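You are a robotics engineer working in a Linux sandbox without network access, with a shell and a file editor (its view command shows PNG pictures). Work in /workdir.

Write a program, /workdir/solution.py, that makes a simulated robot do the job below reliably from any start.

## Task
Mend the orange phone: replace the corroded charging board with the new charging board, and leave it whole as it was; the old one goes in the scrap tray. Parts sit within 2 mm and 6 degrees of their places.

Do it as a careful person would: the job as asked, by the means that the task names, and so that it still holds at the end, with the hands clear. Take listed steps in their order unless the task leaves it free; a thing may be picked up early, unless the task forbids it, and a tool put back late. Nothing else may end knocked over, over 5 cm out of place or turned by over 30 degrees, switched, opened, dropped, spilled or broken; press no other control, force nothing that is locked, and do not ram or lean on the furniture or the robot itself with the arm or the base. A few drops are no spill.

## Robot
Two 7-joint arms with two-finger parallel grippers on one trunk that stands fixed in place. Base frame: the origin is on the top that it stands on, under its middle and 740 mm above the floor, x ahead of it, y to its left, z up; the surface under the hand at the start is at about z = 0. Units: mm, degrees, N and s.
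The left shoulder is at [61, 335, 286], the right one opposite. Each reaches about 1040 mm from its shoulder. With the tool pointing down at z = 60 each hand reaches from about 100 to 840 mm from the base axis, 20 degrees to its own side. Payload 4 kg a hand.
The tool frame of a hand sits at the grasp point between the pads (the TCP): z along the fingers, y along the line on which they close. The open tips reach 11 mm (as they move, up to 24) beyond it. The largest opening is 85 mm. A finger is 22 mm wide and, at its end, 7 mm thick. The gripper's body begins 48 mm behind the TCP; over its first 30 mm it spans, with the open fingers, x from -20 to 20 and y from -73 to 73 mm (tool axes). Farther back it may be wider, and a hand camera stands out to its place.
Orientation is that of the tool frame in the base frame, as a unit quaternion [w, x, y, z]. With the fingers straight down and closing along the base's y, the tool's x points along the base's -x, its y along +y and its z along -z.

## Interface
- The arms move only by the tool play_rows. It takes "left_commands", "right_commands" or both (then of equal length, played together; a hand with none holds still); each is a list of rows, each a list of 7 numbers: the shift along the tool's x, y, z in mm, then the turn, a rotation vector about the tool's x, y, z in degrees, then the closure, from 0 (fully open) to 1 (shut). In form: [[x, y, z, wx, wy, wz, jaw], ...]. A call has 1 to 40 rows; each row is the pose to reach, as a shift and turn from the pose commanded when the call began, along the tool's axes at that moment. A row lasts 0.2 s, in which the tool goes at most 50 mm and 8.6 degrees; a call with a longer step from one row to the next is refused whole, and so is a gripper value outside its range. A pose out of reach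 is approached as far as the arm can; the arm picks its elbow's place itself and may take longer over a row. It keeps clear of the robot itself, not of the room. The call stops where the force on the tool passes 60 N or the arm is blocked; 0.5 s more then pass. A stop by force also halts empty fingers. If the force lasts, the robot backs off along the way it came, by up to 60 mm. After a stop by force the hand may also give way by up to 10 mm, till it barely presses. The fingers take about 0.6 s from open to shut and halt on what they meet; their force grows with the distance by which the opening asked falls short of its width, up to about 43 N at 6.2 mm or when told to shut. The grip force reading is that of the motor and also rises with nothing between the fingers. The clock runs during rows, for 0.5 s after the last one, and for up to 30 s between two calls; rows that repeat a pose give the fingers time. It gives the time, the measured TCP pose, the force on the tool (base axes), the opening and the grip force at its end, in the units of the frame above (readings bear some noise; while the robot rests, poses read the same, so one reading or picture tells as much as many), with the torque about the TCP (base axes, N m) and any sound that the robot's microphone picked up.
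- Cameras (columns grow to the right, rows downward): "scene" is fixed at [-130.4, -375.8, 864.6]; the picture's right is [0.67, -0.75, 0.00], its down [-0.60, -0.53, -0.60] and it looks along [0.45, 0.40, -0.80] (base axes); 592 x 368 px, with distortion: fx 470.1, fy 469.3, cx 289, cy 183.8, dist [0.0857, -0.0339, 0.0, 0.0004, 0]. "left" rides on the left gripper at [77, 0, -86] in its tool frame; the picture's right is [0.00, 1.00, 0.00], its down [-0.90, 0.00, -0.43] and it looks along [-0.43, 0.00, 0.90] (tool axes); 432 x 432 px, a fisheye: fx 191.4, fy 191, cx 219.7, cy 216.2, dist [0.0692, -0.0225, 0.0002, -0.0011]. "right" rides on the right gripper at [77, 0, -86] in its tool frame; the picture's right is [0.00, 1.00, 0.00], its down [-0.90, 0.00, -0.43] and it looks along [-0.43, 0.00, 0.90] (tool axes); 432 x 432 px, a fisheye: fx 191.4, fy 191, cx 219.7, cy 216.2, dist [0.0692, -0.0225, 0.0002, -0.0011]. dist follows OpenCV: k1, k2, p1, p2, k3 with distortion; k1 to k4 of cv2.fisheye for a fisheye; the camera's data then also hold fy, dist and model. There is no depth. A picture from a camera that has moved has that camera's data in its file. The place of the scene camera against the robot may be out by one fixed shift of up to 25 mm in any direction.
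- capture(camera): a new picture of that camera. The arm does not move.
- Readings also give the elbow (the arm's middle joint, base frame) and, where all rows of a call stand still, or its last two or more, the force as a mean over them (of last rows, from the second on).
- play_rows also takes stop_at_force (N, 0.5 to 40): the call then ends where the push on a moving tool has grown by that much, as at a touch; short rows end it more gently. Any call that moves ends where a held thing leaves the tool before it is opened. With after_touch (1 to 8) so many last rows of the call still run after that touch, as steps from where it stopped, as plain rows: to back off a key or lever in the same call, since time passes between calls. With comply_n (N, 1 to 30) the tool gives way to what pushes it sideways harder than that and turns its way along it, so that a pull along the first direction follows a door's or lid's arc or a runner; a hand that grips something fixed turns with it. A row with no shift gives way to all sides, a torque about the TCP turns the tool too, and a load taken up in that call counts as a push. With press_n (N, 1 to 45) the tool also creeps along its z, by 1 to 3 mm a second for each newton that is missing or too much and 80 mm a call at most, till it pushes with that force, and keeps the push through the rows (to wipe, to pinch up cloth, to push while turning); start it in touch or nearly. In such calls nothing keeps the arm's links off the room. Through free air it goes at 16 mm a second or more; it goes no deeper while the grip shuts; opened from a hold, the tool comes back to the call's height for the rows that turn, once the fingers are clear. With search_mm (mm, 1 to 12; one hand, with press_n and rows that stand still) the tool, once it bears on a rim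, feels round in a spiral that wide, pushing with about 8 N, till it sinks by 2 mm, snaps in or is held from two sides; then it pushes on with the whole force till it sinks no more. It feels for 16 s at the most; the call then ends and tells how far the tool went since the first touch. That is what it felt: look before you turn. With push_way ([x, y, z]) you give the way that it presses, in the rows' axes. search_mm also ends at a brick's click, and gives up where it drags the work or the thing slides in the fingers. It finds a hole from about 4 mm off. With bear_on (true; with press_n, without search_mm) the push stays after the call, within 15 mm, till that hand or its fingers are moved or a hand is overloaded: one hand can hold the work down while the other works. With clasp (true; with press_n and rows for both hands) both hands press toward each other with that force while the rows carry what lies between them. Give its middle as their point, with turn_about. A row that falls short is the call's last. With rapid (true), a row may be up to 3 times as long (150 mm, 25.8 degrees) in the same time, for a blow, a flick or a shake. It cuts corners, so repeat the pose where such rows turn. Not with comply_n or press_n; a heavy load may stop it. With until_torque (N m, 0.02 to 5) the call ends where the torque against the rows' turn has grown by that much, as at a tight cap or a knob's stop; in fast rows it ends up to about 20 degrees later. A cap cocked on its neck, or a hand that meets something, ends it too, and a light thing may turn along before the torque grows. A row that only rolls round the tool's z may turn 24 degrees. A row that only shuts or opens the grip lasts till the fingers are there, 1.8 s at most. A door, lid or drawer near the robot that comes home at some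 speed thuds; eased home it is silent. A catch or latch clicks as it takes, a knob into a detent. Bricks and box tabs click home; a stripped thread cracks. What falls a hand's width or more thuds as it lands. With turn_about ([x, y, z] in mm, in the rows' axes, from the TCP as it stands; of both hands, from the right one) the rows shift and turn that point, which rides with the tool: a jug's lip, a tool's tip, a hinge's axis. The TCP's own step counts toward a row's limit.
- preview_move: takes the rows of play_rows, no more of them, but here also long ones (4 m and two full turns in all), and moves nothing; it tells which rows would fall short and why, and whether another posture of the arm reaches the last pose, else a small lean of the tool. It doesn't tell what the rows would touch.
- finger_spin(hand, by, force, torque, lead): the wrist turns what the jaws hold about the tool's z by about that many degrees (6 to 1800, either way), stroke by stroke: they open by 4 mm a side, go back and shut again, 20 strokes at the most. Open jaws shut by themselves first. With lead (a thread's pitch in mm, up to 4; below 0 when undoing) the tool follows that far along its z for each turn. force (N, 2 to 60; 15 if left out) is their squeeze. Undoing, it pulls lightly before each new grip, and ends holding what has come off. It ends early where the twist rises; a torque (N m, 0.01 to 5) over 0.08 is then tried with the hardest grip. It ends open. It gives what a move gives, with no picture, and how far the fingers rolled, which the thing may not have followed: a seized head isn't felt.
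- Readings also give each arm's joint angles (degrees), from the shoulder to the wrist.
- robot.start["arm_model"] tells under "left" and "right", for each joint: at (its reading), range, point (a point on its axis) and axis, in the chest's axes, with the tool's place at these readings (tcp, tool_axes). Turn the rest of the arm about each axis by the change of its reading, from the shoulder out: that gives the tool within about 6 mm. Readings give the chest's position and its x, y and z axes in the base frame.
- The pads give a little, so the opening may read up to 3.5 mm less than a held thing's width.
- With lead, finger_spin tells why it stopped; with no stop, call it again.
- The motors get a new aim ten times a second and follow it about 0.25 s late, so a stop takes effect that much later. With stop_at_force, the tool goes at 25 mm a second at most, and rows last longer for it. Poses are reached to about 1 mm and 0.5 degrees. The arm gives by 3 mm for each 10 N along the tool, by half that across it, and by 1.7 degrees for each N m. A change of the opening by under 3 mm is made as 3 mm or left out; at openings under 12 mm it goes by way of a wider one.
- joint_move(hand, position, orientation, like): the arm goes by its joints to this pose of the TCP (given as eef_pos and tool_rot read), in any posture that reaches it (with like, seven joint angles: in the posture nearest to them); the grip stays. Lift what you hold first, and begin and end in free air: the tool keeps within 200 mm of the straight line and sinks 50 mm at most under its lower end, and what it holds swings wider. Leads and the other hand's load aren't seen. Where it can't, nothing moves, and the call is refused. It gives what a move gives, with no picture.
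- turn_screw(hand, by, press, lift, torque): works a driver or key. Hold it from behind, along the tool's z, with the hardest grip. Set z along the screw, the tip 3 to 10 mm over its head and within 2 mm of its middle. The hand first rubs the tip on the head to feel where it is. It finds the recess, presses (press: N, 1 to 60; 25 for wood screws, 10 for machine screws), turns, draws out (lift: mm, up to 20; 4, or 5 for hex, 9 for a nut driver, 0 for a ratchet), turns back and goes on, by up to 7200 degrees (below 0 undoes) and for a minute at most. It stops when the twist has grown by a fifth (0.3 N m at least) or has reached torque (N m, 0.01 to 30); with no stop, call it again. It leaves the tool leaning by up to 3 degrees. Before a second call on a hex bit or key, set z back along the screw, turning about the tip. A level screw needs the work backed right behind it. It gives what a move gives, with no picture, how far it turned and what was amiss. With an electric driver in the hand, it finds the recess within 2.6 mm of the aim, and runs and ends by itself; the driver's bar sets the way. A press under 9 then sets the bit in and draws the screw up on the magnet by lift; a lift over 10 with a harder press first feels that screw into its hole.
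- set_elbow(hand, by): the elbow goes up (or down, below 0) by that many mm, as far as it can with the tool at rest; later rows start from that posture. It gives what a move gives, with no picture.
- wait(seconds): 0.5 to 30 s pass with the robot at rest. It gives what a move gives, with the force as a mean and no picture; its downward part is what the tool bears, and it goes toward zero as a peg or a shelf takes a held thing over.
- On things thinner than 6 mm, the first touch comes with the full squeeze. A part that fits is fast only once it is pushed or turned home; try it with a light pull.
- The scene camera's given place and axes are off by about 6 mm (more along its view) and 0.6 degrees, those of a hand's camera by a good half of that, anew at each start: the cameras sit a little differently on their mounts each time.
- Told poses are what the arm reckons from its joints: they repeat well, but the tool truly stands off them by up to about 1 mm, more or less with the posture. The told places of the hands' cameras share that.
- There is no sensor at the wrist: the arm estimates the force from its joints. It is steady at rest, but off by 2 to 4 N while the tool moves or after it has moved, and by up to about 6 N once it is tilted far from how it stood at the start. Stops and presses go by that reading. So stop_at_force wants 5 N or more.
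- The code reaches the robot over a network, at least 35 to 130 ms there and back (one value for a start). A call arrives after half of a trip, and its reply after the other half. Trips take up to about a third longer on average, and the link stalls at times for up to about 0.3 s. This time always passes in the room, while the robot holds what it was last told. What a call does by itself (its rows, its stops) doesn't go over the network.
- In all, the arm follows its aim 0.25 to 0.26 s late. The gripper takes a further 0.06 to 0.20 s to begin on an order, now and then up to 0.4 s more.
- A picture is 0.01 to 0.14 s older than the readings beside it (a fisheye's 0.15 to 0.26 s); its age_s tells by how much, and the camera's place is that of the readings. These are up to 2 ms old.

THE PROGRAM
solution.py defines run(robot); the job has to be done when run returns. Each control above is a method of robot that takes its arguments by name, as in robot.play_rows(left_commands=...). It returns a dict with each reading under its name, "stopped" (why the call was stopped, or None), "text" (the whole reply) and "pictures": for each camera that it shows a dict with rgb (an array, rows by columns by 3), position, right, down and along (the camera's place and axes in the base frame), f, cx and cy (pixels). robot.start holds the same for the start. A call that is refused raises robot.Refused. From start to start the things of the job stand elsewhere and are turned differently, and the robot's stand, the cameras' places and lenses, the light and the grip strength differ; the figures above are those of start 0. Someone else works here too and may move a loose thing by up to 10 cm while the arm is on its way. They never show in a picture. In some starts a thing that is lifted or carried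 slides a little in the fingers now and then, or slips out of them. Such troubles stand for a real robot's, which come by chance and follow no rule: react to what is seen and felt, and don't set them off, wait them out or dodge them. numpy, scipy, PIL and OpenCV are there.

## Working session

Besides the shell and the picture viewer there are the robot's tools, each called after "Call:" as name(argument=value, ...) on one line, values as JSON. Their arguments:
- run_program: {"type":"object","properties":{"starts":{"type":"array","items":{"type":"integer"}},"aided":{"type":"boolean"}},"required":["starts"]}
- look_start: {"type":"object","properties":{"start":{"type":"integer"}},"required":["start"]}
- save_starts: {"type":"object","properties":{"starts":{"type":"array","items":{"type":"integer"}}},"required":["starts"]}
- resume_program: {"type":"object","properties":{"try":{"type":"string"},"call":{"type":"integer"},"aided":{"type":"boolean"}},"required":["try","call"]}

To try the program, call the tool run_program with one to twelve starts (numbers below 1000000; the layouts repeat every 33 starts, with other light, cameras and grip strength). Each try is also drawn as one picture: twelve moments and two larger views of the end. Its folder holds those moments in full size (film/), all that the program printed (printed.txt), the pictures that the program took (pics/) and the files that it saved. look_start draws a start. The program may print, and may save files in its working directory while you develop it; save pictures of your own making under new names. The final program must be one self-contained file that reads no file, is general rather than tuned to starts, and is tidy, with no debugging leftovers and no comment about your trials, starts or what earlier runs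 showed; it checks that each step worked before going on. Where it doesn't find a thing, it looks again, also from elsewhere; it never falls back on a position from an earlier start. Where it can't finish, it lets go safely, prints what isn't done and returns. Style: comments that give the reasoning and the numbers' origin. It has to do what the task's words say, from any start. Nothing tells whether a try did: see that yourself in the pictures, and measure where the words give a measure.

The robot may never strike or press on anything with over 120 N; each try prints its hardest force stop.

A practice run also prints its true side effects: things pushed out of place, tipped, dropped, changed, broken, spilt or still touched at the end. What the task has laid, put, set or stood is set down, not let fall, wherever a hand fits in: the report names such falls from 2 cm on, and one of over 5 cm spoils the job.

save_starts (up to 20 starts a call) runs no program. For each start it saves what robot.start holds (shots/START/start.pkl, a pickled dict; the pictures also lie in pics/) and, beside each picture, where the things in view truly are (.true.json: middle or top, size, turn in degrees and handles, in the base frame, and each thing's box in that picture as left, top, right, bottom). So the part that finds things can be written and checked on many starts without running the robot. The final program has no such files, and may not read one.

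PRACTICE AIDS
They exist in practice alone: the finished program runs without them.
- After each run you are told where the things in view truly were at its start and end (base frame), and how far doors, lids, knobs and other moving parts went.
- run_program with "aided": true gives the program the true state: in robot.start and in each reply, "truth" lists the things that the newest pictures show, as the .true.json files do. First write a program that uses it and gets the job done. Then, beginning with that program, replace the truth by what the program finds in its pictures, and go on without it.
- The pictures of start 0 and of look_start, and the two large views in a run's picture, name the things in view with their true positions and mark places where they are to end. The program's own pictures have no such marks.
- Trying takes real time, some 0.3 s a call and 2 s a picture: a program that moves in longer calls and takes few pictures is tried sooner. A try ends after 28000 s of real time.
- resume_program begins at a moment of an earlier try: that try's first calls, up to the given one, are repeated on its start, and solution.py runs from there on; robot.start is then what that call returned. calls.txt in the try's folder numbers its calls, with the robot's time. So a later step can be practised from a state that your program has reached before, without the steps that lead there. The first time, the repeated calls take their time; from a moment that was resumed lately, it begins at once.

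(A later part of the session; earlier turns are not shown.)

```bash
cd /workdir && ls && wc -l p*.py devhook.py && cat mk.sh && cat p1_geom.py p2_model.py
```

```text
bak1
cal.pkl
cam.py
dev.py
devhook.py
dv.py
e1.py
e10.py
e2.py
e3.py
e4.py
e5.py
e6.py
e7.py
e8.py
e9.py
ed.py
exp.sh
exphook.py
kin.py
last.sh
lib.py
lib2.py
mk.sh
mont.py
mounts.pkl
mounts2.pkl
p1_geom.py
p2_model.py
p3_view.py
p4_find.py
p5_arm.py
p6_job.py
pics
rec.py
rep.py
runs
shots
show.py
slides.py
solution.py
start0
t1.py
t10.py
t11.py
t12.py
t13.py
t14.py
t15.py
t16.py
t17.py
t18.py
t19.py
t2.py
t3.py
t4.py
t5.py
t6.py
t7.py
t8.py
t9.py
tab.py
trk.py
v
vis0.py
x1.py
x10.py
x11.py
x12.py
x13.py
x14.py
x2.py
x3.py
x4.py
x5.py
x6.py
x7.py
x8.py
x9.py
y1.py
y2.py
y3.py
y4.py
y5.py
y6.py
   95 p1_geom.py
  121 p2_model.py
  202 p3_view.py
  114 p4_find.py
  168 p5_arm.py
  542 p6_job.py
   76 devhook.py
 1318 total
cd /workdir; cat p1_geom.py p2_model.py p3_view.py p4_find.py p5_arm.py p6_job.py devhook.py > solution.py; [ -n "$1" ] && echo "$1" >> solution.py; python -c "import solution"
from contextlib import suppress
from dataclasses import dataclass
from itertools import product

import cv2
import numpy as np
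from scipy.ndimage import gaussian_filter1d, map_coordinates
from scipy.spatial.transform import Rotation

inv, norm = np.linalg.inv, np.linalg.norm


# ------------------------------------------------------------------ poses (4 x 4 matrices)

def pose(x=0, y=0, z=0, yaw=0, pitch=0, roll=0):
    matrix = np.eye(4)
    matrix[:3, :3] = Rotation.from_rotvec([roll, pitch, yaw], degrees=True).as_matrix()
    matrix[:3, 3] = x, y, z
    return matrix


def apply(matrix, points):
    return np.asarray(points, float) @ matrix[:3, :3].T + matrix[:3, 3]


def yaw_of(matrix):
    return np.degrees(np.arctan2(matrix[1, 0], matrix[0, 0]))


def pitch_of(matrix):
    """How far a pose is turned about its own y from having its x level."""
    return np.degrees(np.arctan2(-matrix[2, 0], matrix[2, 2]))


def tilt_of(matrix):
    return np.degrees(np.arccos(np.clip(matrix[2, 2], -1, 1)))


def level(matrix, z=None):
    """The same place and heading with the tilt taken out, at height z if that is given."""
    return pose(*matrix[:2, 3], matrix[2, 3] if z is None else z, yaw_of(matrix))


def raised(matrix, by):
    return pose(z=by) @ matrix


def distance(one, other):
    """How far two poses are apart as seen from above."""
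    return norm(one[:2, 3] - other[:2, 3])


def gap(start, end):
    """The shift and the turn (a rotation vector) from one pose to another, in base axes."""
    turn = Rotation.from_matrix(end[:3, :3] @ start[:3, :3].T).as_rotvec(degrees=True)
    return end[:3, 3] - start[:3, 3], turn


def moved(matrix, shift, turn):
    result = pose(*matrix[:3, 3] + shift)
    result[:3, :3] = pose(0, 0, 0, *turn[::-1])[:3, :3] @ matrix[:3, :3]
    return result


def line(start, end, step):
    """Poses from one pose to another, at most `step` mm apart and 8 degrees (8.6 are allowed)."""
    shift, turn = gap(start, end)
    count = int(max(norm(shift) / step, norm(turn) / 8)) + 1
    return [moved(start, shift * k / count, turn * k / count) for k in range(1, count + 1)]


def grid(x0, x1, y0, y1, z, step):
    x, y = np.meshgrid(np.linspace(x0, x1, round((x1 - x0) / step) + 1),
                       np.linspace(y0, y1, round((y1 - y0) / step) + 1))
    return np.stack([x, y, 0 * x + z], -1)


def within(frame, half_x, half_y, points):
    """Which points lie over a rectangle that is centred on a frame."""
    return (np.abs(apply(inv(level(frame)), points)[..., :2]) < [half_x, half_y]).all(-1)


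def solve(misfits, spread):
    """The numbers that make misfits(numbers) small (in pixels), each kept near zero by its
    spread. Misfits well over 0.4 px, twice the cameras' noise, are outliers and count little."""
    spread = np.asarray(spread, float)
    numbers = np.zeros(len(spread))
    for scale in (3, 1.5, 0.8, 0.4, 0.4, 0.4):
        now = misfits(numbers)
        slopes = np.stack([(misfits(numbers + step) - now) / 1e-3
                           for step in 1e-3 * np.eye(len(spread))], 1)
        weighted = slopes.T / (0.3 ** 2 * (1 + (now / scale) ** 2))
        numbers = numbers - np.linalg.solve(weighted @ slopes + np.diag(spread ** -2),
                                            weighted @ now + numbers / spread ** 2)
    return numbers


# ------------------------------------------------------------------ what things look like

# The way in which the colour (red, green, blue) changes from outside an edge to inside it.
BRIGHT, DARK, ANY = (0.58, 0.58, 0.58), (-0.58, -0.58, -0.58), (0, 0, 0)
WARM, COOL = (0.7, 0, -0.7), (-0.7, 0, 0.7)


def box(x0, x1, y0, y1, colour, z=0, wall=0, corner=0.5, step=2.5):
    """Samples of a rectangle's edges. A sample is its place (3), its outward normal (3), its
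    colour change (3) and the depth of the wall under it. Rounded corners are left out."""
    def along(low, high):
        count = max(2, round((high - low - 2 * corner) / step))
        return low + corner + (np.arange(count) + 0.5) * (high - low - 2 * corner) / count
    rows = [(x, y, z, side, 0, 0) for x, side in ((x0, -1), (x1, 1)) for y in along(y0, y1)]
    rows += [(x, y, z, 0, side, 0) for y, side in ((y0, -1), (y1, 1)) for x in along(x0, x1)]
    return np.array([(*row, *colour, wall) for row in rows], float)


def ring(x, y, radius, colour, count):
    angles = np.arange(count) * 2 * np.pi / count
    return np.array([(x + radius * c, y + radius * s, 0, c, s, 0, *colour, 0)
                     for c, s in zip(np.cos(angles), np.sin(angles))])


def holes(x, y, colour):
    return np.vstack([ring(x, y * side, 1.3, colour, 6) for side in (1, -1)])


@dataclass
class Hold:
    """A way to grip a part."""
    spot: np.ndarray        # between the fingertips, in the part's top face; they close along y
    width: float
    bite: float = 0         # how far under that face they must get; 0 if they stand on it


@dataclass(eq=False)
class Part:
    """A part in its own frame: the origin lies in its top face between the places where the
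    fingers take it, x points to the phone's camera end and z up."""
    name: str
    width: float            # along y, where it is gripped
    length: tuple           # from, to along x
    thickness: float
    seat: np.ndarray        # its pose in the holder's frame
    outline: np.ndarray     # edge samples against whatever it lies on
    marks: np.ndarray       # edge samples within its own face
    depth: float            # how far below its top face the fingertips take it
    depth_in_phone: float
    holds: list             # where it can be taken after a fall, the best first

    @property
    def underside(self):
        return grid(*self.length, -self.width / 2, self.width / 2, -self.thickness, 3).reshape(-1, 3)

    @property
    def edges(self):
        return np.vstack([self.outline, self.marks])


GOLD_PLUG = box(-11.6, -8.4, -14, -10, WARM, z=0.7, corner=0.3, step=1.5)
SOCKET = (-13.4, -7.4, -3.8, 3.8)     # the USB socket, 3 mm high
BOARD_OUTLINE = box(-14, 6, -23, 23, ANY, wall=1, corner=2, step=3.5)

# A board is too thin to be pinched off a bare top by its edges, but its socket can be.
BOARD_HOLDS = ([Hold(pose(x), 9) for x in (-10.4, -4, -17)]
               + [Hold(pose(x), 46, 4) for x in (-4, 8, -16)]
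               + [Hold(pose(-4, y, 0, 90), 20, 4) for y in (0, 22, -22)])

# The depths keep the fingertips above the lip of the phone's body (29.8 mm over the mat). A
# board lies so low that for it they just bear on that lip.
COVER = Part('back cover', 58, (-64, 64), 12, pose(0, 0, 40),
             box(-64.2, 64.2, -29, 29, WARM, wall=6, corner=9, step=8),
             box(33.5, 60.5, 7.7, 22.5, COOL, z=1.2, corner=4),
             depth=8, depth_in_phone=8,
             holds=[Hold(pose(x), 58, 7) for x in (0, -25, 25, -45, 45)])
COIL = Part('coil plate', 48, (-44, 44), 1.7, pose(-9, 0, 38.7),
            box(-44, 44, -24, 24, DARK, wall=1.7, corner=3, step=8),
            np.vstack([ring(7, 0, 19, WARM, 20), ring(7, 0, 7, COOL, 8),
                       holes(-36, 17, ANY), holes(40.5, 20, ANY)]),
            depth=7.5, depth_in_phone=7.5,
            holds=[Hold(pose(x), 48, 0.5) for x in (0, -18, 18, -34, 34)])
SPEAKER = Part('loudspeaker box', 48, (-6, 6), 4, pose(-45, 0, 37),
               box(-6, 6, -24, 24, DARK, wall=4, corner=2.5, step=4),
               np.vstack([box(-4.9, 4.9, -8.35, 8.35, BRIGHT), holes(0, 17, DARK)]),
               depth=6.3, depth_in_phone=6.3,
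               holds=[Hold(pose(0, y, 0, 90), 12, 3.5) for y in (0, 13, -13, 25, -25)]
               + [Hold(pose(x), 48, 3.5) for x in (0, 9, -9)])
OLD_BOARD = Part('corroded board', 46, (-14, 6), 1, pose(-45, 0, 33), BOARD_OUTLINE, GOLD_PLUG,
                 depth=5.5, depth_in_phone=4.2, holds=BOARD_HOLDS)
NEW_BOARD = Part('new board', 46, (-14, 6), 1, pose(-45, 0, 33), BOARD_OUTLINE,
                 np.vstack([GOLD_PLUG, box(*SOCKET, BRIGHT, z=3, step=1.5)]),
                 depth=5.5, depth_in_phone=4.2, holds=BOARD_HOLDS)
# Face down, a board rests on its socket, which lifts its edges enough.
OVERTURNED = Part('corroded board', 46, (-14, 6), 4, pose(-45, 0, 33), BOARD_OUTLINE,
                  BOARD_OUTLINE, depth=5.5, depth_in_phone=5.5, holds=BOARD_HOLDS[3:])
BOARDS = (OLD_BOARD, NEW_BOARD, OVERTURNED)

# Heights over the mat: the tops of the foam rests and of the tray's floor and rim.
REST_TOP, TRAY_FLOOR, TRAY_RIM = 13, 4, 24

# What stands on the mat, as blocks: the middle's x and y, half the length and width, the top.
# The holder's plate, jaws and knob, then the phone's body, its battery and main board, its pins.
HOLDER = [(0, 0, 93, 59, 10), (0, 0, 73, 19, 28), (-83, 0, 12, 6, 24), (0, 0, 64, 29, 30),
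          (15, 0, 47, 23, 37), (-45, 17, 0.5, 0.5, 38.5), (-45, -17, 0.5, 0.5, 38.5)]
# The parts board about the largest of its three rests; the new board's pad about its only one.
PARTS_BOARD = [(0, 35, 75, 85, 5), (0, 0, 30, 14, REST_TOP), (30, 80, 6, 13, REST_TOP),
               (-30, 80, 4, 13, REST_TOP)]
PAD = [(0, 0, 37, 50, 5), (0, 0, 8, 13, REST_TOP)]
TRAY = [(0, 0, 60, 45, TRAY_FLOOR), (58, 0, 2, 45, TRAY_RIM), (-58, 0, 2, 45, TRAY_RIM),
        (0, 43, 60, 2, TRAY_RIM), (0, -43, 60, 2, TRAY_RIM)]

# The holder's frame lies on the mat under the phone's middle. Its four screws show a dark dot.
SCREWS = np.array([(87 * a, 52 * b, 11) for a in (1, -1) for b in (1, -1)], float)
# The dark pin holes in the links of the open fingers, in the hand's frame.
PIN_HOLES = np.array([(16.2, y * side - 0.17, z) for y, z in ((25.3, 63.7), (31.2, 56.8))
                      for side in (1, -1)])
# The camera in the hand's frame as the robot's data give it, in the camera's own axes.
LEVER = np.array([0, -32.3, -110.8])
```

```bash
cd /workdir && cat p3_view.py
```

```text
# ------------------------------------------------------------------ pictures

def tip_depth(opening):
    """How far the fingertips reach beyond the TCP: they swing on links of 57 mm, from 11 mm
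    when open to 24 mm when shut."""
    return np.sqrt(57.15 ** 2 - max(0, opening / 2 - 5) ** 2) - 33.05 + 0.3 * min(1, opening / 46)


def fingers(opening):
    """Points on the fingers in the hand's frame. A finger is 22 mm wide and 7 mm thick at its
    tip; from 6 mm up it thickens toward its links."""
    layers = [grid(-11, 11, opening / 2, opening / 2 + (9 + 0.45 * up if up else 7),
                   up - tip_depth(opening), 3.5).reshape(-1, 3) for up in (0, 6, 14, 22, 30)]
    return np.vstack([layer * [1, side, 1] for layer in layers for side in (1, -1)])


class View:
    """A picture of a hand's camera. The hand's frame is the tool frame with z turned up."""

    def __init__(self, picture, hand, opening, mount, balance):
        self.picture, self.hand, self.opening = picture, hand, opening
        self.rgb = (picture['rgb'] * balance).astype(np.float32)
        self.axes = np.stack([picture[key] for key in ('right', 'down', 'along')], 1)
        self.camera = self.camera_for(mount)

    def camera_for(self, mount):
        """The camera's pose, given by how much it sits shifted and turned on its mount."""
        camera = np.eye(4)
        camera[:3, :3], camera[:3, 3] = self.axes, self.hand[:3, 3]
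        return camera @ pose(0, 0, 0, *mount[3:]) @ pose(*(LEVER + mount[:3]))

    def pixels(self, points, camera=None):
        camera = self.camera if camera is None else camera
        x, y, z = np.moveaxis((np.asarray(points) - camera[:3, 3]) @ camera[:3, :3], -1, 0)
        radius = np.hypot(x, y) + 1e-9
        angle = np.arctan2(radius, z)
        picture = self.picture
        bent = angle * np.polyval([*picture['dist'][::-1], 1], angle ** 2) / radius
        return np.stack([picture['cx'] + picture['f'] * x * bent,
                         picture['cy'] + picture['fy'] * y * bent], -1)

    def colours(self, points):
        where = self.pixels(points).astype(np.float32)
        return cv2.remap(self.rgb, where[..., 0], where[..., 1], cv2.INTER_CUBIC)

    def sees(self, points):
        """False for points outside the fisheye's circle or behind the gripper."""
        inside = norm(self.pixels(points) - (np.array(self.rgb.shape[:2]) - 1) / 2, axis=-1) < 208
        eye = apply(inv(self.hand), self.camera[:3, 3])
        ray = apply(inv(self.hand), points) - eye

        def crossing(x):
            share = np.minimum((x - eye[0]) / np.minimum(ray[..., 0], -1e-6), 1)
            return np.abs(eye[1] + share * ray[..., 1]), eye[2] + share * ray[..., 2]
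        (front_y, front_z), (back_y, _) = crossing(12), crossing(-12)
        inner, tip = self.opening / 2, -tip_depth(self.opening)
        outer = inner + 9 + 0.45 * (front_z - tip)
        finger = (front_z > tip - 1) & (back_y > inner - 1) & (front_y < outer)
        return inside & ~((ray[..., 0] + eye[0] < 12) & (finger | (front_z > tip + 55)))

    def plan(self, frame, half, scale=1):
        """The plane z = 0 of a frame as seen square on, and the points behind its pixels."""
        steps = np.arange(-round(half * scale), round(half * scale) + 1) / scale
        x, y = np.meshgrid(steps, steps, indexing='ij')
        points = apply(frame, np.stack([x, y, 0 * x], -1))
        return self.colours(points), points


def dot_depths(colours, clear):
    """Log brightness, and how much darker each pixel is than all that lies `clear` pixels
    round it: high on dark dots, but not on lines, edges or shadows."""
    grey = cv2.GaussianBlur(np.log(colours.mean(2).clip(0) + 10), (0, 0), 0.27 * clear)
    around = [np.roll(grey, (round(clear * np.cos(a)), round(clear * np.sin(a))), (0, 1))
              for a in np.arange(8) * np.pi / 4]
    return grey, np.min(around, 0) - grey


def find_dot(view, frame, reach, clear):
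    """The pixel of a dark dot within `reach` mm of a frame's origin, or None."""
    scale, margin = 5, 25
    colours, points = view.plan(frame, reach + margin / scale, scale)
    grey, depth = dot_depths(colours, clear * scale)
    depth = depth[margin:-margin, margin:-margin]
    row, column = np.add(np.unravel_index(depth.argmax(), depth.shape), margin)
    near = np.s_[row - 6:row + 7, column - 6:column + 7]
    dark = (cv2.GaussianBlur(grey, (0, 0), 1.3 * scale) - grey)[near]
    weight = (dark - 0.5 * dark.max()).clip(0)
    if depth.max() < 0.04 or not weight.any():
        return None
    return view.pixels(np.average(points[near].reshape(-1, 3), 0, weight.ravel()))


def find_screws(view, holder, reach):
    """Pairs of a screw's place in the holder's frame and its pixel."""
    found = [(screw, find_dot(view, holder @ pose(*screw), reach, 2.6))
             for screw in SCREWS[view.sees(apply(holder, SCREWS))]]
    return [pair for pair in found if pair[1] is not None]


def rough_mount(view):
    """The shift of the camera on its mount that puts all four pin holes on dark dots."""
    shifts = np.mgrid[-11:11:0.6, -11:11:0.6, -22:22:1.0].reshape(3, -1).T
    holes_seen = apply(view.hand, PIN_HOLES)[:, None] - shifts @ view.axes.T
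    where = view.pixels(holes_seen, view.camera_for(np.zeros(6)))
    depth = map_coordinates(dot_depths(view.rgb, 6)[1], [where[..., 1], where[..., 0]], order=1)
    return np.r_[shifts[(depth.sum(0) + 4 * depth.min(0)).argmax()], 0, 0, 0]


def calibrate(views, holder):
    """The camera's offset on its mount and the holder's pose, from views with open fingers.
    The pin holes give the camera's place against the fingers, free of the arm's own errors;
    the screws give its turn. Returns None if too few of them agree."""
    mount = rough_mount(views[0])
    for reach in (8, 2.5):
        for view in views:
            view.camera = view.camera_for(mount)
        screws = [(view, *pair) for view in views for pair in find_screws(view, holder, reach)]
        pins = [(view, point, find_dot(view, view.hand @ pose(*point, pitch=90), 2.5, 1.8))
                for view in views for point in PIN_HOLES]
        pins = [pin for pin in pins if pin[2] is not None]
        if not screws or not pins:
            return None

        def misfits(numbers):
            cameras = {view: view.camera_for(mount + numbers[:6]) for view in views}
            moved = holder @ pose(*numbers[6:])
            return np.concatenate(
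                [view.pixels(apply(moved, at), cameras[view]) - seen for view, at, seen in screws]
                + [view.pixels(apply(view.hand, at), cameras[view]) - seen
                   for view, at, seen in pins])
        numbers = solve(misfits, [2, 2, 2, 0.4, 0.4, 0.4, 10, 10, 0.3, 5])
        good = np.abs(misfits(numbers)).reshape(-1, 2).max(1) < 1
        mount, holder = mount + numbers[:6], holder @ pose(*numbers[6:])
    for view in views:
        view.camera = view.camera_for(mount)
    enough = min(good[:len(screws)].sum(), good[len(screws):].sum()) > 2 * len(views)
    return (mount, holder) if enough else None


def white_balance(views, holder):
    """Channel gains that make the holder's bare steel a neutral grey."""
    steel = apply(holder, [[(x, y, 10) for x in range(-60, 81, 10)] for y in (-52, 52)])
    grey = np.median(np.concatenate([view.colours(steel)[view.sees(steel)] for view in views]), 0)
    return grey.mean() / grey


def silhouette(view, edges, at):
    """The samples' places in the part's frame: where a wall faces the camera, its foot."""
    eye = apply(inv(at), view.camera[:3, 3])
    facing = ((eye - edges[:, :3]) * edges[:, 3:6]).sum(1) > 0
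    return edges[:, :3] - np.outer(facing * edges[:, 9], [0, 0, 1])


def match_edges(view, edges, at, reach):
    """Looks across each edge sample for the step in colour that belongs there. Returns the
    visible samples, the pixels of their steps, their normals in the picture and the steps'
    steepness (grey levels per mm)."""
    points = silhouette(view, edges, at)
    visible = view.sees(apply(at, points))
    points, normals, colours = points[visible], edges[visible, 3:6], edges[visible, 6:9]
    if not len(points):
        return points, points[:, :2], points[:, :2], np.zeros(0)
    across = np.arange(-reach - 1.2, reach + 1.3, 0.2)
    tangents = np.cross(normals, [0, 0, 1])
    lines = points[:, None] + across[:, None] * normals[:, None]
    profile = np.mean([view.colours(apply(at, lines + side * tangents[:, None]))
                       for side in (-0.7, 0, 0.7)], 0)
    change = -gaussian_filter1d(profile, 2, axis=1, order=1) / 0.2
    steep = np.where(colours.any(1)[:, None], (change * colours[:, None]).sum(2),
                     norm(change, axis=2))
    # Of two steps, the nearer is preferred unless the other is clearly the steeper.
    best = (steep * (1 - 0.4 * (across / reach) ** 2))[:, 6:-6].argmax(1) + 6
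    near = np.clip(best[:, None] + np.arange(-4, 5), 0, len(across) - 1)
    weight = np.take_along_axis(steep, near, 1)
    peak = weight.max(1)
    weight = (weight - 0.7 * peak[:, None]).clip(1e-6)
    offset = (across[near] * weight).sum(1) / weight.sum(1)
    found = view.pixels(apply(at, points + offset[:, None] * normals))
    run = view.pixels(apply(at, points + tangents)) - view.pixels(apply(at, points - tangents))
    return points, found, run[:, ::-1] * [1, -1] / norm(run, axis=1)[:, None], peak


def fit(views, edges, guess, spread, reach=3):
    """Moves a pose from `guess` till the edges lie on those in the views; spread is its
    uncertainty (x, y, z, yaw, pitch, roll). Returns the pose and the share of edges that fit."""
    at = guess
    for span in (reach, min(reach, 2), 1.2):
        matches = [(view, *match_edges(view, edges, at, span)) for view in views]
        # The grain of the pictures makes steps of up to about 6 grey levels per mm.
        clear = np.concatenate([match[4] for match in matches]) > 7
        if clear.sum() < 6:
            return guess, 0

        def misfits(numbers):
            moved = guess @ pose(*numbers)
            return np.concatenate([((view.pixels(apply(moved, points)) - found) * normals).sum(1)
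                                   for view, points, found, normals, _ in matches])[clear]
        numbers = solve(misfits, spread)
        at = guess @ pose(*numbers)
    return at, (np.abs(misfits(numbers)) < 0.7).sum() / max(len(clear), len(edges) * 0.6)
```

```bash
cd /workdir && cat p4_find.py p5_arm.py
```

```text
# ------------------------------------------------------------------ finding things

def shares(colours):
    """Red, green and blue as shares of their sum: the same in light and shade."""
    return np.moveaxis(colours / (colours.sum(-1, keepdims=True) + 10), -1, 0)


def is_orange(colours):
    red, green, blue = shares(colours)
    return (red > 0.46) & (green - blue > 0.07)


def is_red(colours):
    red, green, blue = shares(colours)
    return (red > 0.47) & (green - blue < 0.06)


def is_pink(colours):
    red, green, blue = shares(colours)
    return (red - green > 0.06) & (blue - green > -0.02) & (red < 0.52) & (colours.sum(-1) > 130)


def is_mat(colours):
    red, _, blue = shares(colours)
    return blue - red > 0.1


def patches(view, test, around, z, half=260):
    """The patches of one colour on the plane at height z, largest first, as the pose (x along
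    the longer side), length and width of the rectangle that each of them fills."""
    colours, points = view.plan(pose(*around[:2], z), half)
    mask = (test(cv2.GaussianBlur(colours, (0, 0), 1)) & view.sees(points)).astype(np.uint8)
    found = []
    for contour in cv2.findContours(mask, cv2.RETR_EXTERNAL, cv2.CHAIN_APPROX_SIMPLE)[0]:
        (column, row), (along_y, along_x), angle = cv2.minAreaRect(contour)
        if cv2.contourArea(contour) > max(60, 0.75 * along_x * along_y):
            yaw = (90 - angle + 90 * (along_y > along_x)) % 180 - 90
            found.append((pose(*points[0, 0] + [row, column, 0], yaw),
                          max(along_x, along_y) + 1, min(along_x, along_y) + 1))
    return sorted(found, key=lambda patch: -patch[1] * patch[2])


def patch_of_size(view, test, around, z, length, width, slack):
    """The patch nearest in size. Side walls seen aslant make a patch larger, by up to slack."""
    fitting = [(abs(long - length) + abs(short - width), at)
               for at, long, short in patches(view, test, around, z)
               if -4 < long - length < slack and -4 < short - width < slack]
    return min(fitting, key=lambda pair: pair[0])[1] if fitting else None


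def is_bare(view, spot):
    """Whether the cover would have nothing but mat under it there, with 4 mm to spare."""
    points = apply(spot, grid(-68, 68, -33, 33, 0, 2))
    return (is_mat(view.colours(points)) & view.sees(points)).mean() > 0.995


def looks_like(view, part, at, close):
    """Tells boards from other rectangles, and in a close picture from each other. They are plain
    green from below and blue from above. The new one's socket is evenly bright (its grey
    scatters by 4 % at most), the corroded one's is stained (by 10 % or more)."""
    if part not in BOARDS:
        return True
    face = view.colours(apply(at, grid(-4, 3, -16, 16, 0, 4)))
    red, green, blue = shares(face)
    if part is OVERTURNED:
        return np.percentile(green - np.maximum(red, blue), 15) > 0.03
    if np.percentile(blue - red, 15) < 0.015:
        return False
    socket = view.colours(apply(at, grid(-12, -9, -2.5, 2.5, 3, 1.3))).mean(-1)
    if socket.std() > 0.07 * socket.mean():
        return part is OLD_BOARD or not close
    return (part is NEW_BOARD and socket.mean() > 1.15 * face.mean()) or not close


def search(view, part, plane, half, count, apart):
    """The likeliest poses of a flat part in a plane, within `half` mm of its origin: every place
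    and heading is scored by how many of the part's edges find a step in colour there. Gives
    `count` poses, best first and `apart` mm from each other."""
    margin = int(max(norm(part.outline[:, :2], axis=1))) + 2
    colours, points = view.plan(plane, half + margin)
    colours = cv2.GaussianBlur(colours, (0, 0), 0.8)
    slope = np.stack(np.gradient(colours, axis=(0, 1))) * view.sees(points)[..., None]
    responses = {}

    def response(colour, sector):
        if (colour, sector) not in responses:
            c, s = np.cos(sector * np.pi / 12), np.sin(sector * np.pi / 12)
            across, along = -c * slope[0] - s * slope[1], s * slope[0] - c * slope[1]
            step = (across @ np.float32(colour) - np.abs(along @ np.float32(colour)) if any(colour)
                    else norm(across, axis=2) - norm(along, axis=2))
            step = np.float32(step / 10).clip(0, 1)
            responses[colour, sector] = cv2.dilate(step, np.ones((3, 3)))
        return responses[colour, sector]

    size = 2 * half + 1
    best, heading = np.zeros((size, size), np.float32), np.zeros((size, size))
    for yaw in np.arange(0, 360, min(10, 200 / margin)):
        score = np.zeros_like(best)
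        for edges, weight in ((part.outline, 2), (part.marks, 1)):
            places = np.round(apply(pose(yaw=yaw), edges[:, :3])).astype(int) + margin
            sectors = np.round((np.degrees(np.arctan2(edges[:, 4], edges[:, 3])) + yaw) / 15) % 24
            for (row, column, _), sector, edge in zip(places, sectors, edges):
                score += response(tuple(edge[6:9]), sector)[
                    row:row + size, column:column + size] * weight / len(edges)
        heading[score > best] = yaw
        best = np.maximum(best, score)
    found = []
    for _ in range(count):
        row, column = np.unravel_index(best.argmax(), best.shape)
        found.append(plane @ pose(row - half, column - half, 0, heading[row, column]))
        cv2.circle(best, (int(column), int(row)), apart, 0, -1)
    return found


# ------------------------------------------------------------------ one arm

class Trouble(Exception):
    """A step didn't work; the message tells what was seen or felt."""


class Stuck(Trouble):
    """A part resists a light pull. A pull of some 12 N would take the phone out of its holder."""


class OutOfReach(Trouble):
    """The arm would meet the robot's own body or mast."""


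class Lost(Trouble):
    """A thing isn't seen from any of the lookouts."""


FLIP = np.diag([1, -1, -1, 1])      # between the tool's frame and the hand's
MIDDLE = pose(200, 0, 150)          # over the phone, where both arms move freely
PLAY = 7                            # the fingers open this much wider than a part
CLEAR = 70                          # from this height on, even shut fingers pass over the phone


class Arm:
    """An arm that is moved by poses of its hand in the base frame."""

    def __init__(self, robot, side):
        self.robot, self.side = robot, side
        self.sign = 1 if side == 'left' else -1
        self.jaw, self.heard, self.at_work = 0, '', False
        self.mount, self.balance = np.zeros(6), np.ones(3)
        self.holder = None      # the phone's holder as this arm's camera and joints have it
        self.grasp = None       # the held part's pose in the hand's frame
        self.held_width = 0
        self.read(robot.start)

    def read(self, reply):
        w, x, y, z = reply[f'{self.side}_tool_rot']
        tool = pose(*reply[f'{self.side}_eef_pos'])
        tool[:3, :3] = Rotation.from_quat([x, y, z, w]).as_matrix()
        self.hand = tool @ FLIP
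        self.force = reply[f'{self.side}_force']
        self.opening = reply[f'{self.side}_grip_width']
        self.heard += str(reply.get('heard') or '')

    def order(self, control, **arguments):
        try:
            reply = control(**arguments)
        except self.robot.Refused as refusal:
            raise Trouble(refusal) from None
        self.read(reply)
        return reply

    def send(self, goals, **options):
        steps = [gap(pose(), FLIP @ inv(self.hand) @ goal @ FLIP) for goal in goals]
        rows = [np.r_[shift, turn, self.jaw].tolist() for shift, turn in steps]
        return self.order(self.robot.play_rows, **{f'{self.side}_commands': rows}, **options)

    def play(self, goals, **options):
        """Plays a row for each pose. Returns whether it ended early in a harmless way: at a
        touch that was asked for, or because fingers that hold nothing brushed something."""
        reply = self.send(goals, **options)
        stop = reply['stopped']
        if stop and 'as much as was asked' not in stop and (
                self.grasp is not None or 'left the tool' not in stop):
            raise Trouble(stop)
        if not stop and 'out of reach' in reply['text'] and norm(gap(self.hand, goals[-1])[0]) > 3:
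            # At the bound of its reach the arm can't even rise, so it is drawn back from there.
            inward = gap(self.hand, MIDDLE)[0]
            self.send(line(self.hand, pose(*25 * inward / norm(inward)) @ self.hand, 7))
            raise OutOfReach("it is out of the arm's reach")
        return bool(stop)

    def move(self, *goals, step=40):
        """Goes through these poses in straight lines and comes to rest."""
        rows = [row for start, end in zip((self.hand, *goals), goals)
                for row in line(start, end, step)]
        rows.append(goals[-1])
        for first in range(0, len(rows), 40):
            self.play(rows[first:first + 40])

    def settle(self, goal):
        """Comes within 0.35 mm sideways and 0.3 degrees of a pose. The arm ignores
        corrections under about 1 mm or 0.5 degrees, so each is made by way of a small detour."""
        for gain in [0.7, 0.5] + 13 * [0.4]:
            shift, turn = gap(self.hand, goal)
            askew = abs(turn[2]) > 0.3 or norm(turn[:2]) > 0.55
            if norm(shift[:2]) < 0.35 and abs(shift[2]) < 1 and not askew:
                return
            if norm(shift) > 12:    # a longer way might not be free
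                break
            if norm(shift) > 3 or norm(turn) > 2:
                self.move(goal, step=10)
            else:
                aim = moved(self.hand, gain * shift, gain * turn * askew)
                self.play([aim @ pose(z=2.2, yaw=1.2 * askew), aim, aim])
        if norm(gap(self.hand, goal)[0]) > 1.5:
            raise Trouble('the hand does not get there')

    def feel(self, goal, force=7):
        """Goes toward a pose at 5 mm a second, and returns whether something holds it back.
        The force reading errs by up to 6 N in free air, so a stop is set at 7 N and counts only
        if a second push gets no farther."""
        stops = 0
        for _ in range(5):
            stops += self.play(line(self.hand, goal, 1)[:40], stop_at_force=force)
            held_back = norm(gap(self.hand, goal)[0]) > 2.5
            if stops == 2 or not held_back:
                break
        return held_back

    def approach(self, goal, above, beyond):
        """Feels its way along the fingers from `above` a pose to `beyond` it. Returns how far
        beyond it got."""
        self.reach(goal @ pose(z=above + 6))
        self.settle(goal @ pose(z=above))
        self.feel(self.hand @ pose(z=-(inv(goal) @ self.hand)[2, 3] - beyond))
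        return -(inv(goal) @ self.hand)[2, 3]

    def open(self, width):
        self.jaw = float(np.clip(1 - width / 85, 0, 1))
        self.play([self.hand] * 2)

    def pinch(self, width):
        """Closes to 3 mm under a thing's width, about half the full squeeze, in steps just over
        the smallest that the fingers make: at one go they would hit a thin part with all of it."""
        for opening in np.arange(width - 3, self.opening - 2.9, 3.3)[::-1]:
            self.open(opening)

    def rise(self):
        self.move(level(self.hand, max(CLEAR, self.hand[2, 3])), step=15)

    def reach(self, goal):
        """Goes to a pose over the top of all that lies on the mat."""
        self.move(*[level(at, max(CLEAR, at[2, 3])) for at in (self.hand, goal)], goal)

    def look(self, goal=None):
        """A picture from where the hand is, or from as near to that pose as it gets."""
        if goal is not None:
            with suppress(OutOfReach):
                self.reach(goal)
        picture = self.robot.capture(camera=self.side)['pictures'][self.side]
        return View(picture, self.hand, self.opening, self.mount, self.balance)

    def swing(self, goal, posture):
        x, y, z, w = Rotation.from_matrix((goal @ FLIP)[:3, :3]).as_quat()
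        reply = self.order(self.robot.joint_move, hand=self.side, position=goal[:3, 3].tolist(),
                           orientation=[w, x, y, z], like=posture)
        if reply['stopped']:
            raise Trouble(reply['stopped'])

    def enter(self):
        """Swings in high over the work, with the camera on the far side of the hand: from
        there it looks back between the fingers, and nothing juts toward the robot's mast."""
        self.swing(pose(220, 60 * self.sign, 250), [60, 10, 0, 110, 0, 60, -60])
        self.at_work = True

    def park(self):
        """Goes to its own side, out of the other arm's way and above the leaflet (265 mm)."""
        if self.at_work:
            self.reach(pose(220, 60 * self.sign, 250))
        else:
            self.move(level(self.hand, 340), pose(400, 330 * self.sign, 340, yaw_of(self.hand)))
        self.swing(pose(380, 330 * self.sign, 330, -90 * self.sign), [0, 0, 0, 100, 0, 80, 90])
        self.at_work = False
```

```bash
cd /workdir && sed -n 1,290p p6_job.py
```

```text
# ------------------------------------------------------------------ the job

# Places of the hand from which its camera, 240 mm up, overlooks the mat piece by piece.
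LOOKOUTS = [pose(x, y, 150) for x, y in
            ((130, 0), (130, -150), (130, 160), (70, -170), (70, 170), (200, -190), (200, 190))]
# A fit finds its way from some 20 degrees off, so these tilts cover a part that leans by up to 50.
LEANS = [pose()] + [pose(yaw=yaw) @ pose(pitch=33) for yaw in range(0, 360, 45)]
COVER_Y = 165       # the cover is laid this far to the left, 20 mm within the right arm's reach
ATTEMPTS = 20       # for each step; enough to go through all of a part's holds twice


def swivel(at):
    """How far a pose heads from where the hand likes to: its camera must not jut toward the
    mast at the base's origin, so it heads ahead, and at the sides somewhat outward."""
    return (yaw_of(at) - np.degrees(np.arctan2(at[1, 3], at[0, 3])) / 4 + 180) % 360 - 180


def facing(at):
    """That pose or, if the arm can't turn the hand so far, its reverse."""
    return at if abs(swivel(at)) < 95 else at @ pose(yaw=180)


def rest_height(part):
    """The height of a part's top face when it is laid aside."""
    return part.thickness + (0 if part is COVER else REST_TOP)


def rested(part, at):
    """Whether a part that is to go into the phone lies level on a rest (the cover: on the mat)."""
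    return (part not in (OLD_BOARD, OVERTURNED) and abs(at[2, 3] - rest_height(part)) < 0.5
            and tilt_of(at) < 0.5)


def seated(arm, part, at):
    """The pins and the body's lip leave a part 1.1 to 1.8 mm of play."""
    shift, turn = gap(arm.holder @ part.seat, at)
    return np.abs(shift).max() < 1.8 and norm(turn) < 4


def corner_first(pitch):
    """From a place to the middle of the fingertips that meet it with their lower corners."""
    return pose(pitch=pitch) @ pose(x=-11 * np.sign(pitch))


def grips_for(part, at):
    """The holds on a fallen part, each with the hand's pose that has the fingertips at its top
    face. On edges the fingers need only close along the part, and otherwise stand upright.
    The coil plate is so thin that flat or slanting tips ride over an edge that lies on the
    ground: they meet it corner first, and slant up to 15 degrees less than it does."""
    styles = product((15, 0), (15, -15)) if part is COIL else [(0, 0)]
    for (less, pitch), hold in product(styles, part.holds):
        spot = at @ hold.spot
        spot = facing(spot @ pose(pitch=-pitch_of(spot)) if hold.bite else spot)
        roll = np.clip(np.degrees(np.arcsin(spot[2, 1])), -less, less)
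        width, sag = hold.width * np.cos(np.radians(roll)), hold.width / 2 * np.sin(np.radians(roll))
        yield (Hold(hold.spot, width, hold.bite), spot @ pose(roll=-roll) @ pose(z=-abs(sag))
               @ corner_first(pitch) @ pose(z=tip_depth(width)))


class Job:
    def __init__(self, robot):
        self.left, self.right = Arm(robot, 'left'), Arm(robot, 'right')
        self.holder = None
        self.places = {}        # where each part was last seen or let go
        self.rests = {}         # where each part can lie with its edges free for the fingers
        self.tray = None
        self.fitted = []        # the parts that are back in the phone, from the bottom up

    # -------------------------------------------------------------- getting to work

    def call(self, part):
        """Brings the arm for a part over the work, which has room for one only. An arm can't
        fold enough for its own side of the mat, so each works across: the left one between the
        phone, the tray and the new board, the right one between the phone and the rests."""
        arm = self.left if part in BOARDS else self.right
        if not arm.at_work:
            for other in (self.left, self.right):
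                if other.at_work or self.holder is None:
                    other.park()
            arm.enter()
        if arm.holder is None:
            self.survey(arm)
        return arm

    def survey(self, arm):
        """Measures the arm's camera and the holder against each other, from three places."""
        arm.open(85)
        if self.holder is None:
            arm.mount = rough_mount(arm.look())
            self.holder = self.spot(arm, 'the phone', pose(220), lambda view: patch_of_size(
                view, is_orange, view.hand[:2, 3], 40, 128, 58, slack=14))
        for side in (0, 20, -20):
            guess = level(self.holder, 0)
            views = [arm.look(guess @ pose(x, side, z))
                     for x, z in ((-50, 170), (-50, 80), (0, 75))]
            result = calibrate(views, guess)
            if result:
                arm.mount, arm.holder = result
                arm.balance, self.holder = white_balance(views, arm.holder), arm.holder
                for part in (COVER, COIL, SPEAKER) if arm is self.right else (OLD_BOARD,):
                    self.places[part] = arm.holder @ part.seat
                return
        raise Trouble("the screws of the phone's holder can't be made out")

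    # -------------------------------------------------------------- what lies where

    def ground(self, points, part, margin=0):
        """The height of what is known to stand under each point, leaving out that part."""
        things = [(self.holder, HOLDER), (self.tray, TRAY), (self.rests.get(COIL), PARTS_BOARD),
                  (self.rests.get(NEW_BOARD), PAD)]
        things += [(at, [(np.mean(other.length), 0, np.ptp(other.length) / 2, other.width / 2,
                          at[2, 3])]) for other, at in self.places.items() if other is not part]
        return np.max([top * within(level(frame) @ pose(x, y), half_x + margin, half_y + margin,
                                    points)
                       for frame, blocks in things if frame is not None
                       for x, y, half_x, half_y, top in blocks], 0)

    def room(self, points, part, margin=0):
        """How far these points could sink before one of them touches."""
        return (points[:, 2] - self.ground(points, part, margin)).min()

    @staticmethod
    def spot(arm, name, near, finder):
        """What finder makes of a picture from where the hand is, or else from the lookouts,
        beginning with those nearest to a place."""
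        found = finder(arm.look())
        for lookout in sorted(LOOKOUTS, key=lambda at: distance(at, near)):
            if found is None:
                found = finder(arm.look(lookout))
        if found is None:
            raise Lost(f"{name} can't be found")
        return found

    def locate(self, arm, part):
        """The part's pose as a picture from right over it shows it now."""
        last = self.places.pop(part, None)
        at = None if last is None else self.confirm(arm, part, last)
        if at is None:
            arm.open(85)
            at = self.spot(arm, f'the {part.name}', arm.hand,
                           lambda view: self.hunt(arm, part, view))
        self.places[part] = at
        return at

    @staticmethod
    def confirm(arm, part, guess):
        """The pose of a part that lies within 3 mm of the guess and as high, else None."""
        view = arm.look(level(facing(guess), max(CLEAR, guess[2, 3] + 40)))
        # In the phone the rims of the body and the battery would pass for a part's outline.
        in_phone = part is not COVER and within(arm.holder, 64, 29, guess[:3, 3])
        at, score = fit([view], part.marks if in_phone else part.edges, guess,
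                        [2, 2, 0.01, 3, 0.01, 0.01])
        return at if score > 0.55 and norm(gap(guess, at)[0]) < 3 else None

    def hunt(self, arm, part, view):
        """Searches a picture for a part and takes a close look at what resembles it most."""
        rough = [fit([view], part.edges, at, [3, 3, 8, 8, 5, 5]) for z in (8, 34)
                 for at in search(view, part, pose(*view.hand[:2, 3], z), 150, count=10, apart=20)
                 if looks_like(view, part, at, close=False)]
        tried = [self.places[OLD_BOARD]] if part is NEW_BOARD else []
        for at, score in sorted(rough, key=lambda pair: -pair[1])[:6]:
            if score > 0.5 and all(distance(at, other) > 30 for other in tried):
                tried.append(at)
                at = self.examine(arm, part, at)
                if at is not None:
                    return at
        return None

    def examine(self, arm, part, guess):
        """A part's pose at any height and tilt, from two close pictures 50 mm apart."""
        x, y = guess[:2, 3]
        views = [arm.look(pose(x, y - np.copysign(50, y), 80)), arm.look(pose(x, y, 80))]
        fits = [fit(views, part.edges, at, [3, 3, 8, 8, 10, 10], reach=4)
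                for z in (3, 15, 27, 39) for lean in LEANS
                for at in search(views[1], part, pose(x, y, z) @ lean, 30, count=2, apart=5)]
        least = max(0.5, max(score for _, score in fits) - 0.08)
        at = next((at for at, score in sorted(fits, key=lambda pair: -pair[1])
                   if score > least and looks_like(views[1], part, at, close=True)), None)
        if at is None:
            return None
        # The loudspeaker box looks the same both ways round; a fall turns it but little.
        if part is SPEAKER and abs(yaw_of(inv(arm.holder) @ at)) > 90:
            at = at @ pose(yaw=180)
        # The arm's errors leave such heights uncertain by 3 mm and a small part's tilt by 8
        # degrees. Where the part may lie level on something, that thing's height is the better.
        middle = self.ground(apply(at, part.underside.mean(0)), part)
        for z in (part.seat[2, 3], middle + part.thickness, rest_height(part)):
            if abs(at[2, 3] - z) < 5 and tilt_of(at) < (10 if part in BOARDS else 5):
                flat = fit(views[1:], part.edges, level(at, z), [3, 3, 0.01, 3, 0.01, 0.01], 4)[0]
                on_known = (abs(z - part.thickness - middle) < 0.1
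                            and self.room(apply(flat, part.underside), part, margin=-1) > -0.1)
                on_unknown_rest = rested(part, flat) and middle < 10
                if seated(arm, part, flat) or on_known or on_unknown_rest:
                    return flat
        room = self.room(apply(at, part.underside), part, margin=-1)
        return raised(at, -room) if abs(room) < 4 else at

    def find_rest(self, arm, part):
        """Finds where to lay a part: the old board in the tray, the cover on bare mat beside the
        parts board, the others on the foam rest of their size, turned as it is or across it."""
        arm.reach(LOOKOUTS[1 if part in BOARDS else 2])
        if part in (OLD_BOARD, OVERTURNED):
            self.find_tray(arm)
            return
        if part is COVER:
            wishes = [pose(x, y, 0, 90) for y in (COVER_Y, COVER_Y - 20) for x in (54, 48, 42)]

            def finder(view):
                return next((wish for wish in wishes if is_bare(view, wish)), None)
        else:
            def finder(view):
                return patch_of_size(view, is_pink, view.hand[:2, 3], REST_TOP,
                                     *((60, 28) if part is COIL else (26, 13.5)), slack=9)
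        known = self.rests.get(part)
        spot = (self.spot(arm, f'a place for the {part.name}', arm.hand, finder) if known is None
                else finder(arm.look()))
        # A fallen part may hide its rest; then a like rest, 59 mm away, must not be taken for it.
        if known is None or (spot is not None and distance(spot, known) < 45):
            yaw = yaw_of(spot) if part is COVER else (yaw_of(spot) + 45) % 90 - 45
            self.rests[part] = pose(*spot[:2, 3], rest_height(part), yaw)

    def find_tray(self, arm):
        self.tray = self.spot(arm, 'the scrap tray', arm.hand, lambda view: patch_of_size(
            view, is_red, view.hand[:2, 3], TRAY_RIM, 120, 90, slack=30))

    # -------------------------------------------------------------- taking hold

    def pick(self, arm, part, at):
        """Takes a part from its seat or rest by its side edges and lifts it clear."""
        in_phone = seated(arm, part, at)
        grip = at @ pose(z=tip_depth(part.width))
        arm.open(part.width + PLAY)
        if arm.approach(grip, 4, part.depth_in_phone if in_phone else part.depth) < 1.5:
            raise Trouble('the fingers are stopped before they reach it')
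        self.close_on(arm, part, at, Hold(pose(), part.width), grip)
        if not in_phone:
            self.gauge(arm, part, [1.5, 0.2, 0.1, 0.4, 0.2, 0.2])
        if part is COVER and in_phone:      # its clips are meant to resist
            arm.move(raised(arm.hand, 12), step=3)
        else:
            self.lift(arm)
        # The board can cling to the loudspeaker box. It then hides the holder's red jaw.
        if part is SPEAKER and in_phone:
            strip = apply(arm.hand @ arm.grasp, grid(-13, -11, -13, 13, -4, 1))
            if is_red(arm.look().colours(strip)).mean() < 0.3:
                raise Trouble('the board under it comes along')

    def finger_room(self, part, hold, grip, *wider):
        """How much deeper than they must the fingers could go, opened wider than the hold by
        each of these amounts."""
        tips = np.vstack([fingers(hold.width + more) for more in wider])
        return self.room(apply(grip @ pose(z=-hold.bite), tips), part, margin=1.5)

    def grips_with_room(self, part, at):
        """The grips on a fallen part, the roomiest first, each with the room for its fingers
        from open to closed. That is counted up to 0: enough is enough."""
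        grips = [(min(0, round(self.finger_room(part, hold, grip, PLAY, -2))), hold, grip)
                 for hold, grip in grips_for(part, at)]
        return sorted(grips, key=lambda entry: -entry[0])

    def retrieve(self, arm, part, at, failures):
        """Takes up a fallen part, after each failure by another grip, or else pushes it to a
        better place."""
        ranked = self.grips_with_room(part, at)
        # Its height is uncertain, so a grip is worth a try even if it seems to lack 2 mm.
        grips = [entry for entry in ranked if entry[0] >= -2]
        if (not grips or failures % 4 == 3) and self.shove(arm, part, at, failures // 4):
            raise Trouble('it had to be pushed to where there is more room')
        _, hold, grip = (grips or ranked)[failures % len(grips or ranked)]
        # The fingers go down till they touch, unless they would then close on a rest as well.
        # Closing makes them 2 mm longer; a rest, or the edge of a board, is at least 5 mm high.
        outer, inner = (self.finger_room(part, hold, grip, more) for more in (PLAY, -2))
        depth = part.depth + 5 if outer < inner + 4.5 else min(part.depth + 3, hold.bite + inner)
        arm.open(hold.width + PLAY)
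        reached = arm.approach(grip, 40, depth)
        if reached < -5:
            raise Trouble('the fingers are stopped before they reach it')
        if reached < depth - 2.5:
            arm.move(arm.hand @ pose(z=-1), step=1.1)     # so that they bear on what it lies on
        self.close_on(arm, part, at, hold, grip)
        self.lift(arm)

    def shove(self, arm, part, at, choice):
        """Pushes a fallen part along one of its axes, at best the shortest way to where a hold
        has room; choice tells which of the free ways to take. Returns whether there was one."""
        body, plans = apply(at, part.underside), []
        for yaw in (0, 180, 90, 270):
            way = pose(*body.mean(0), yaw_of(at) + yaw)
```

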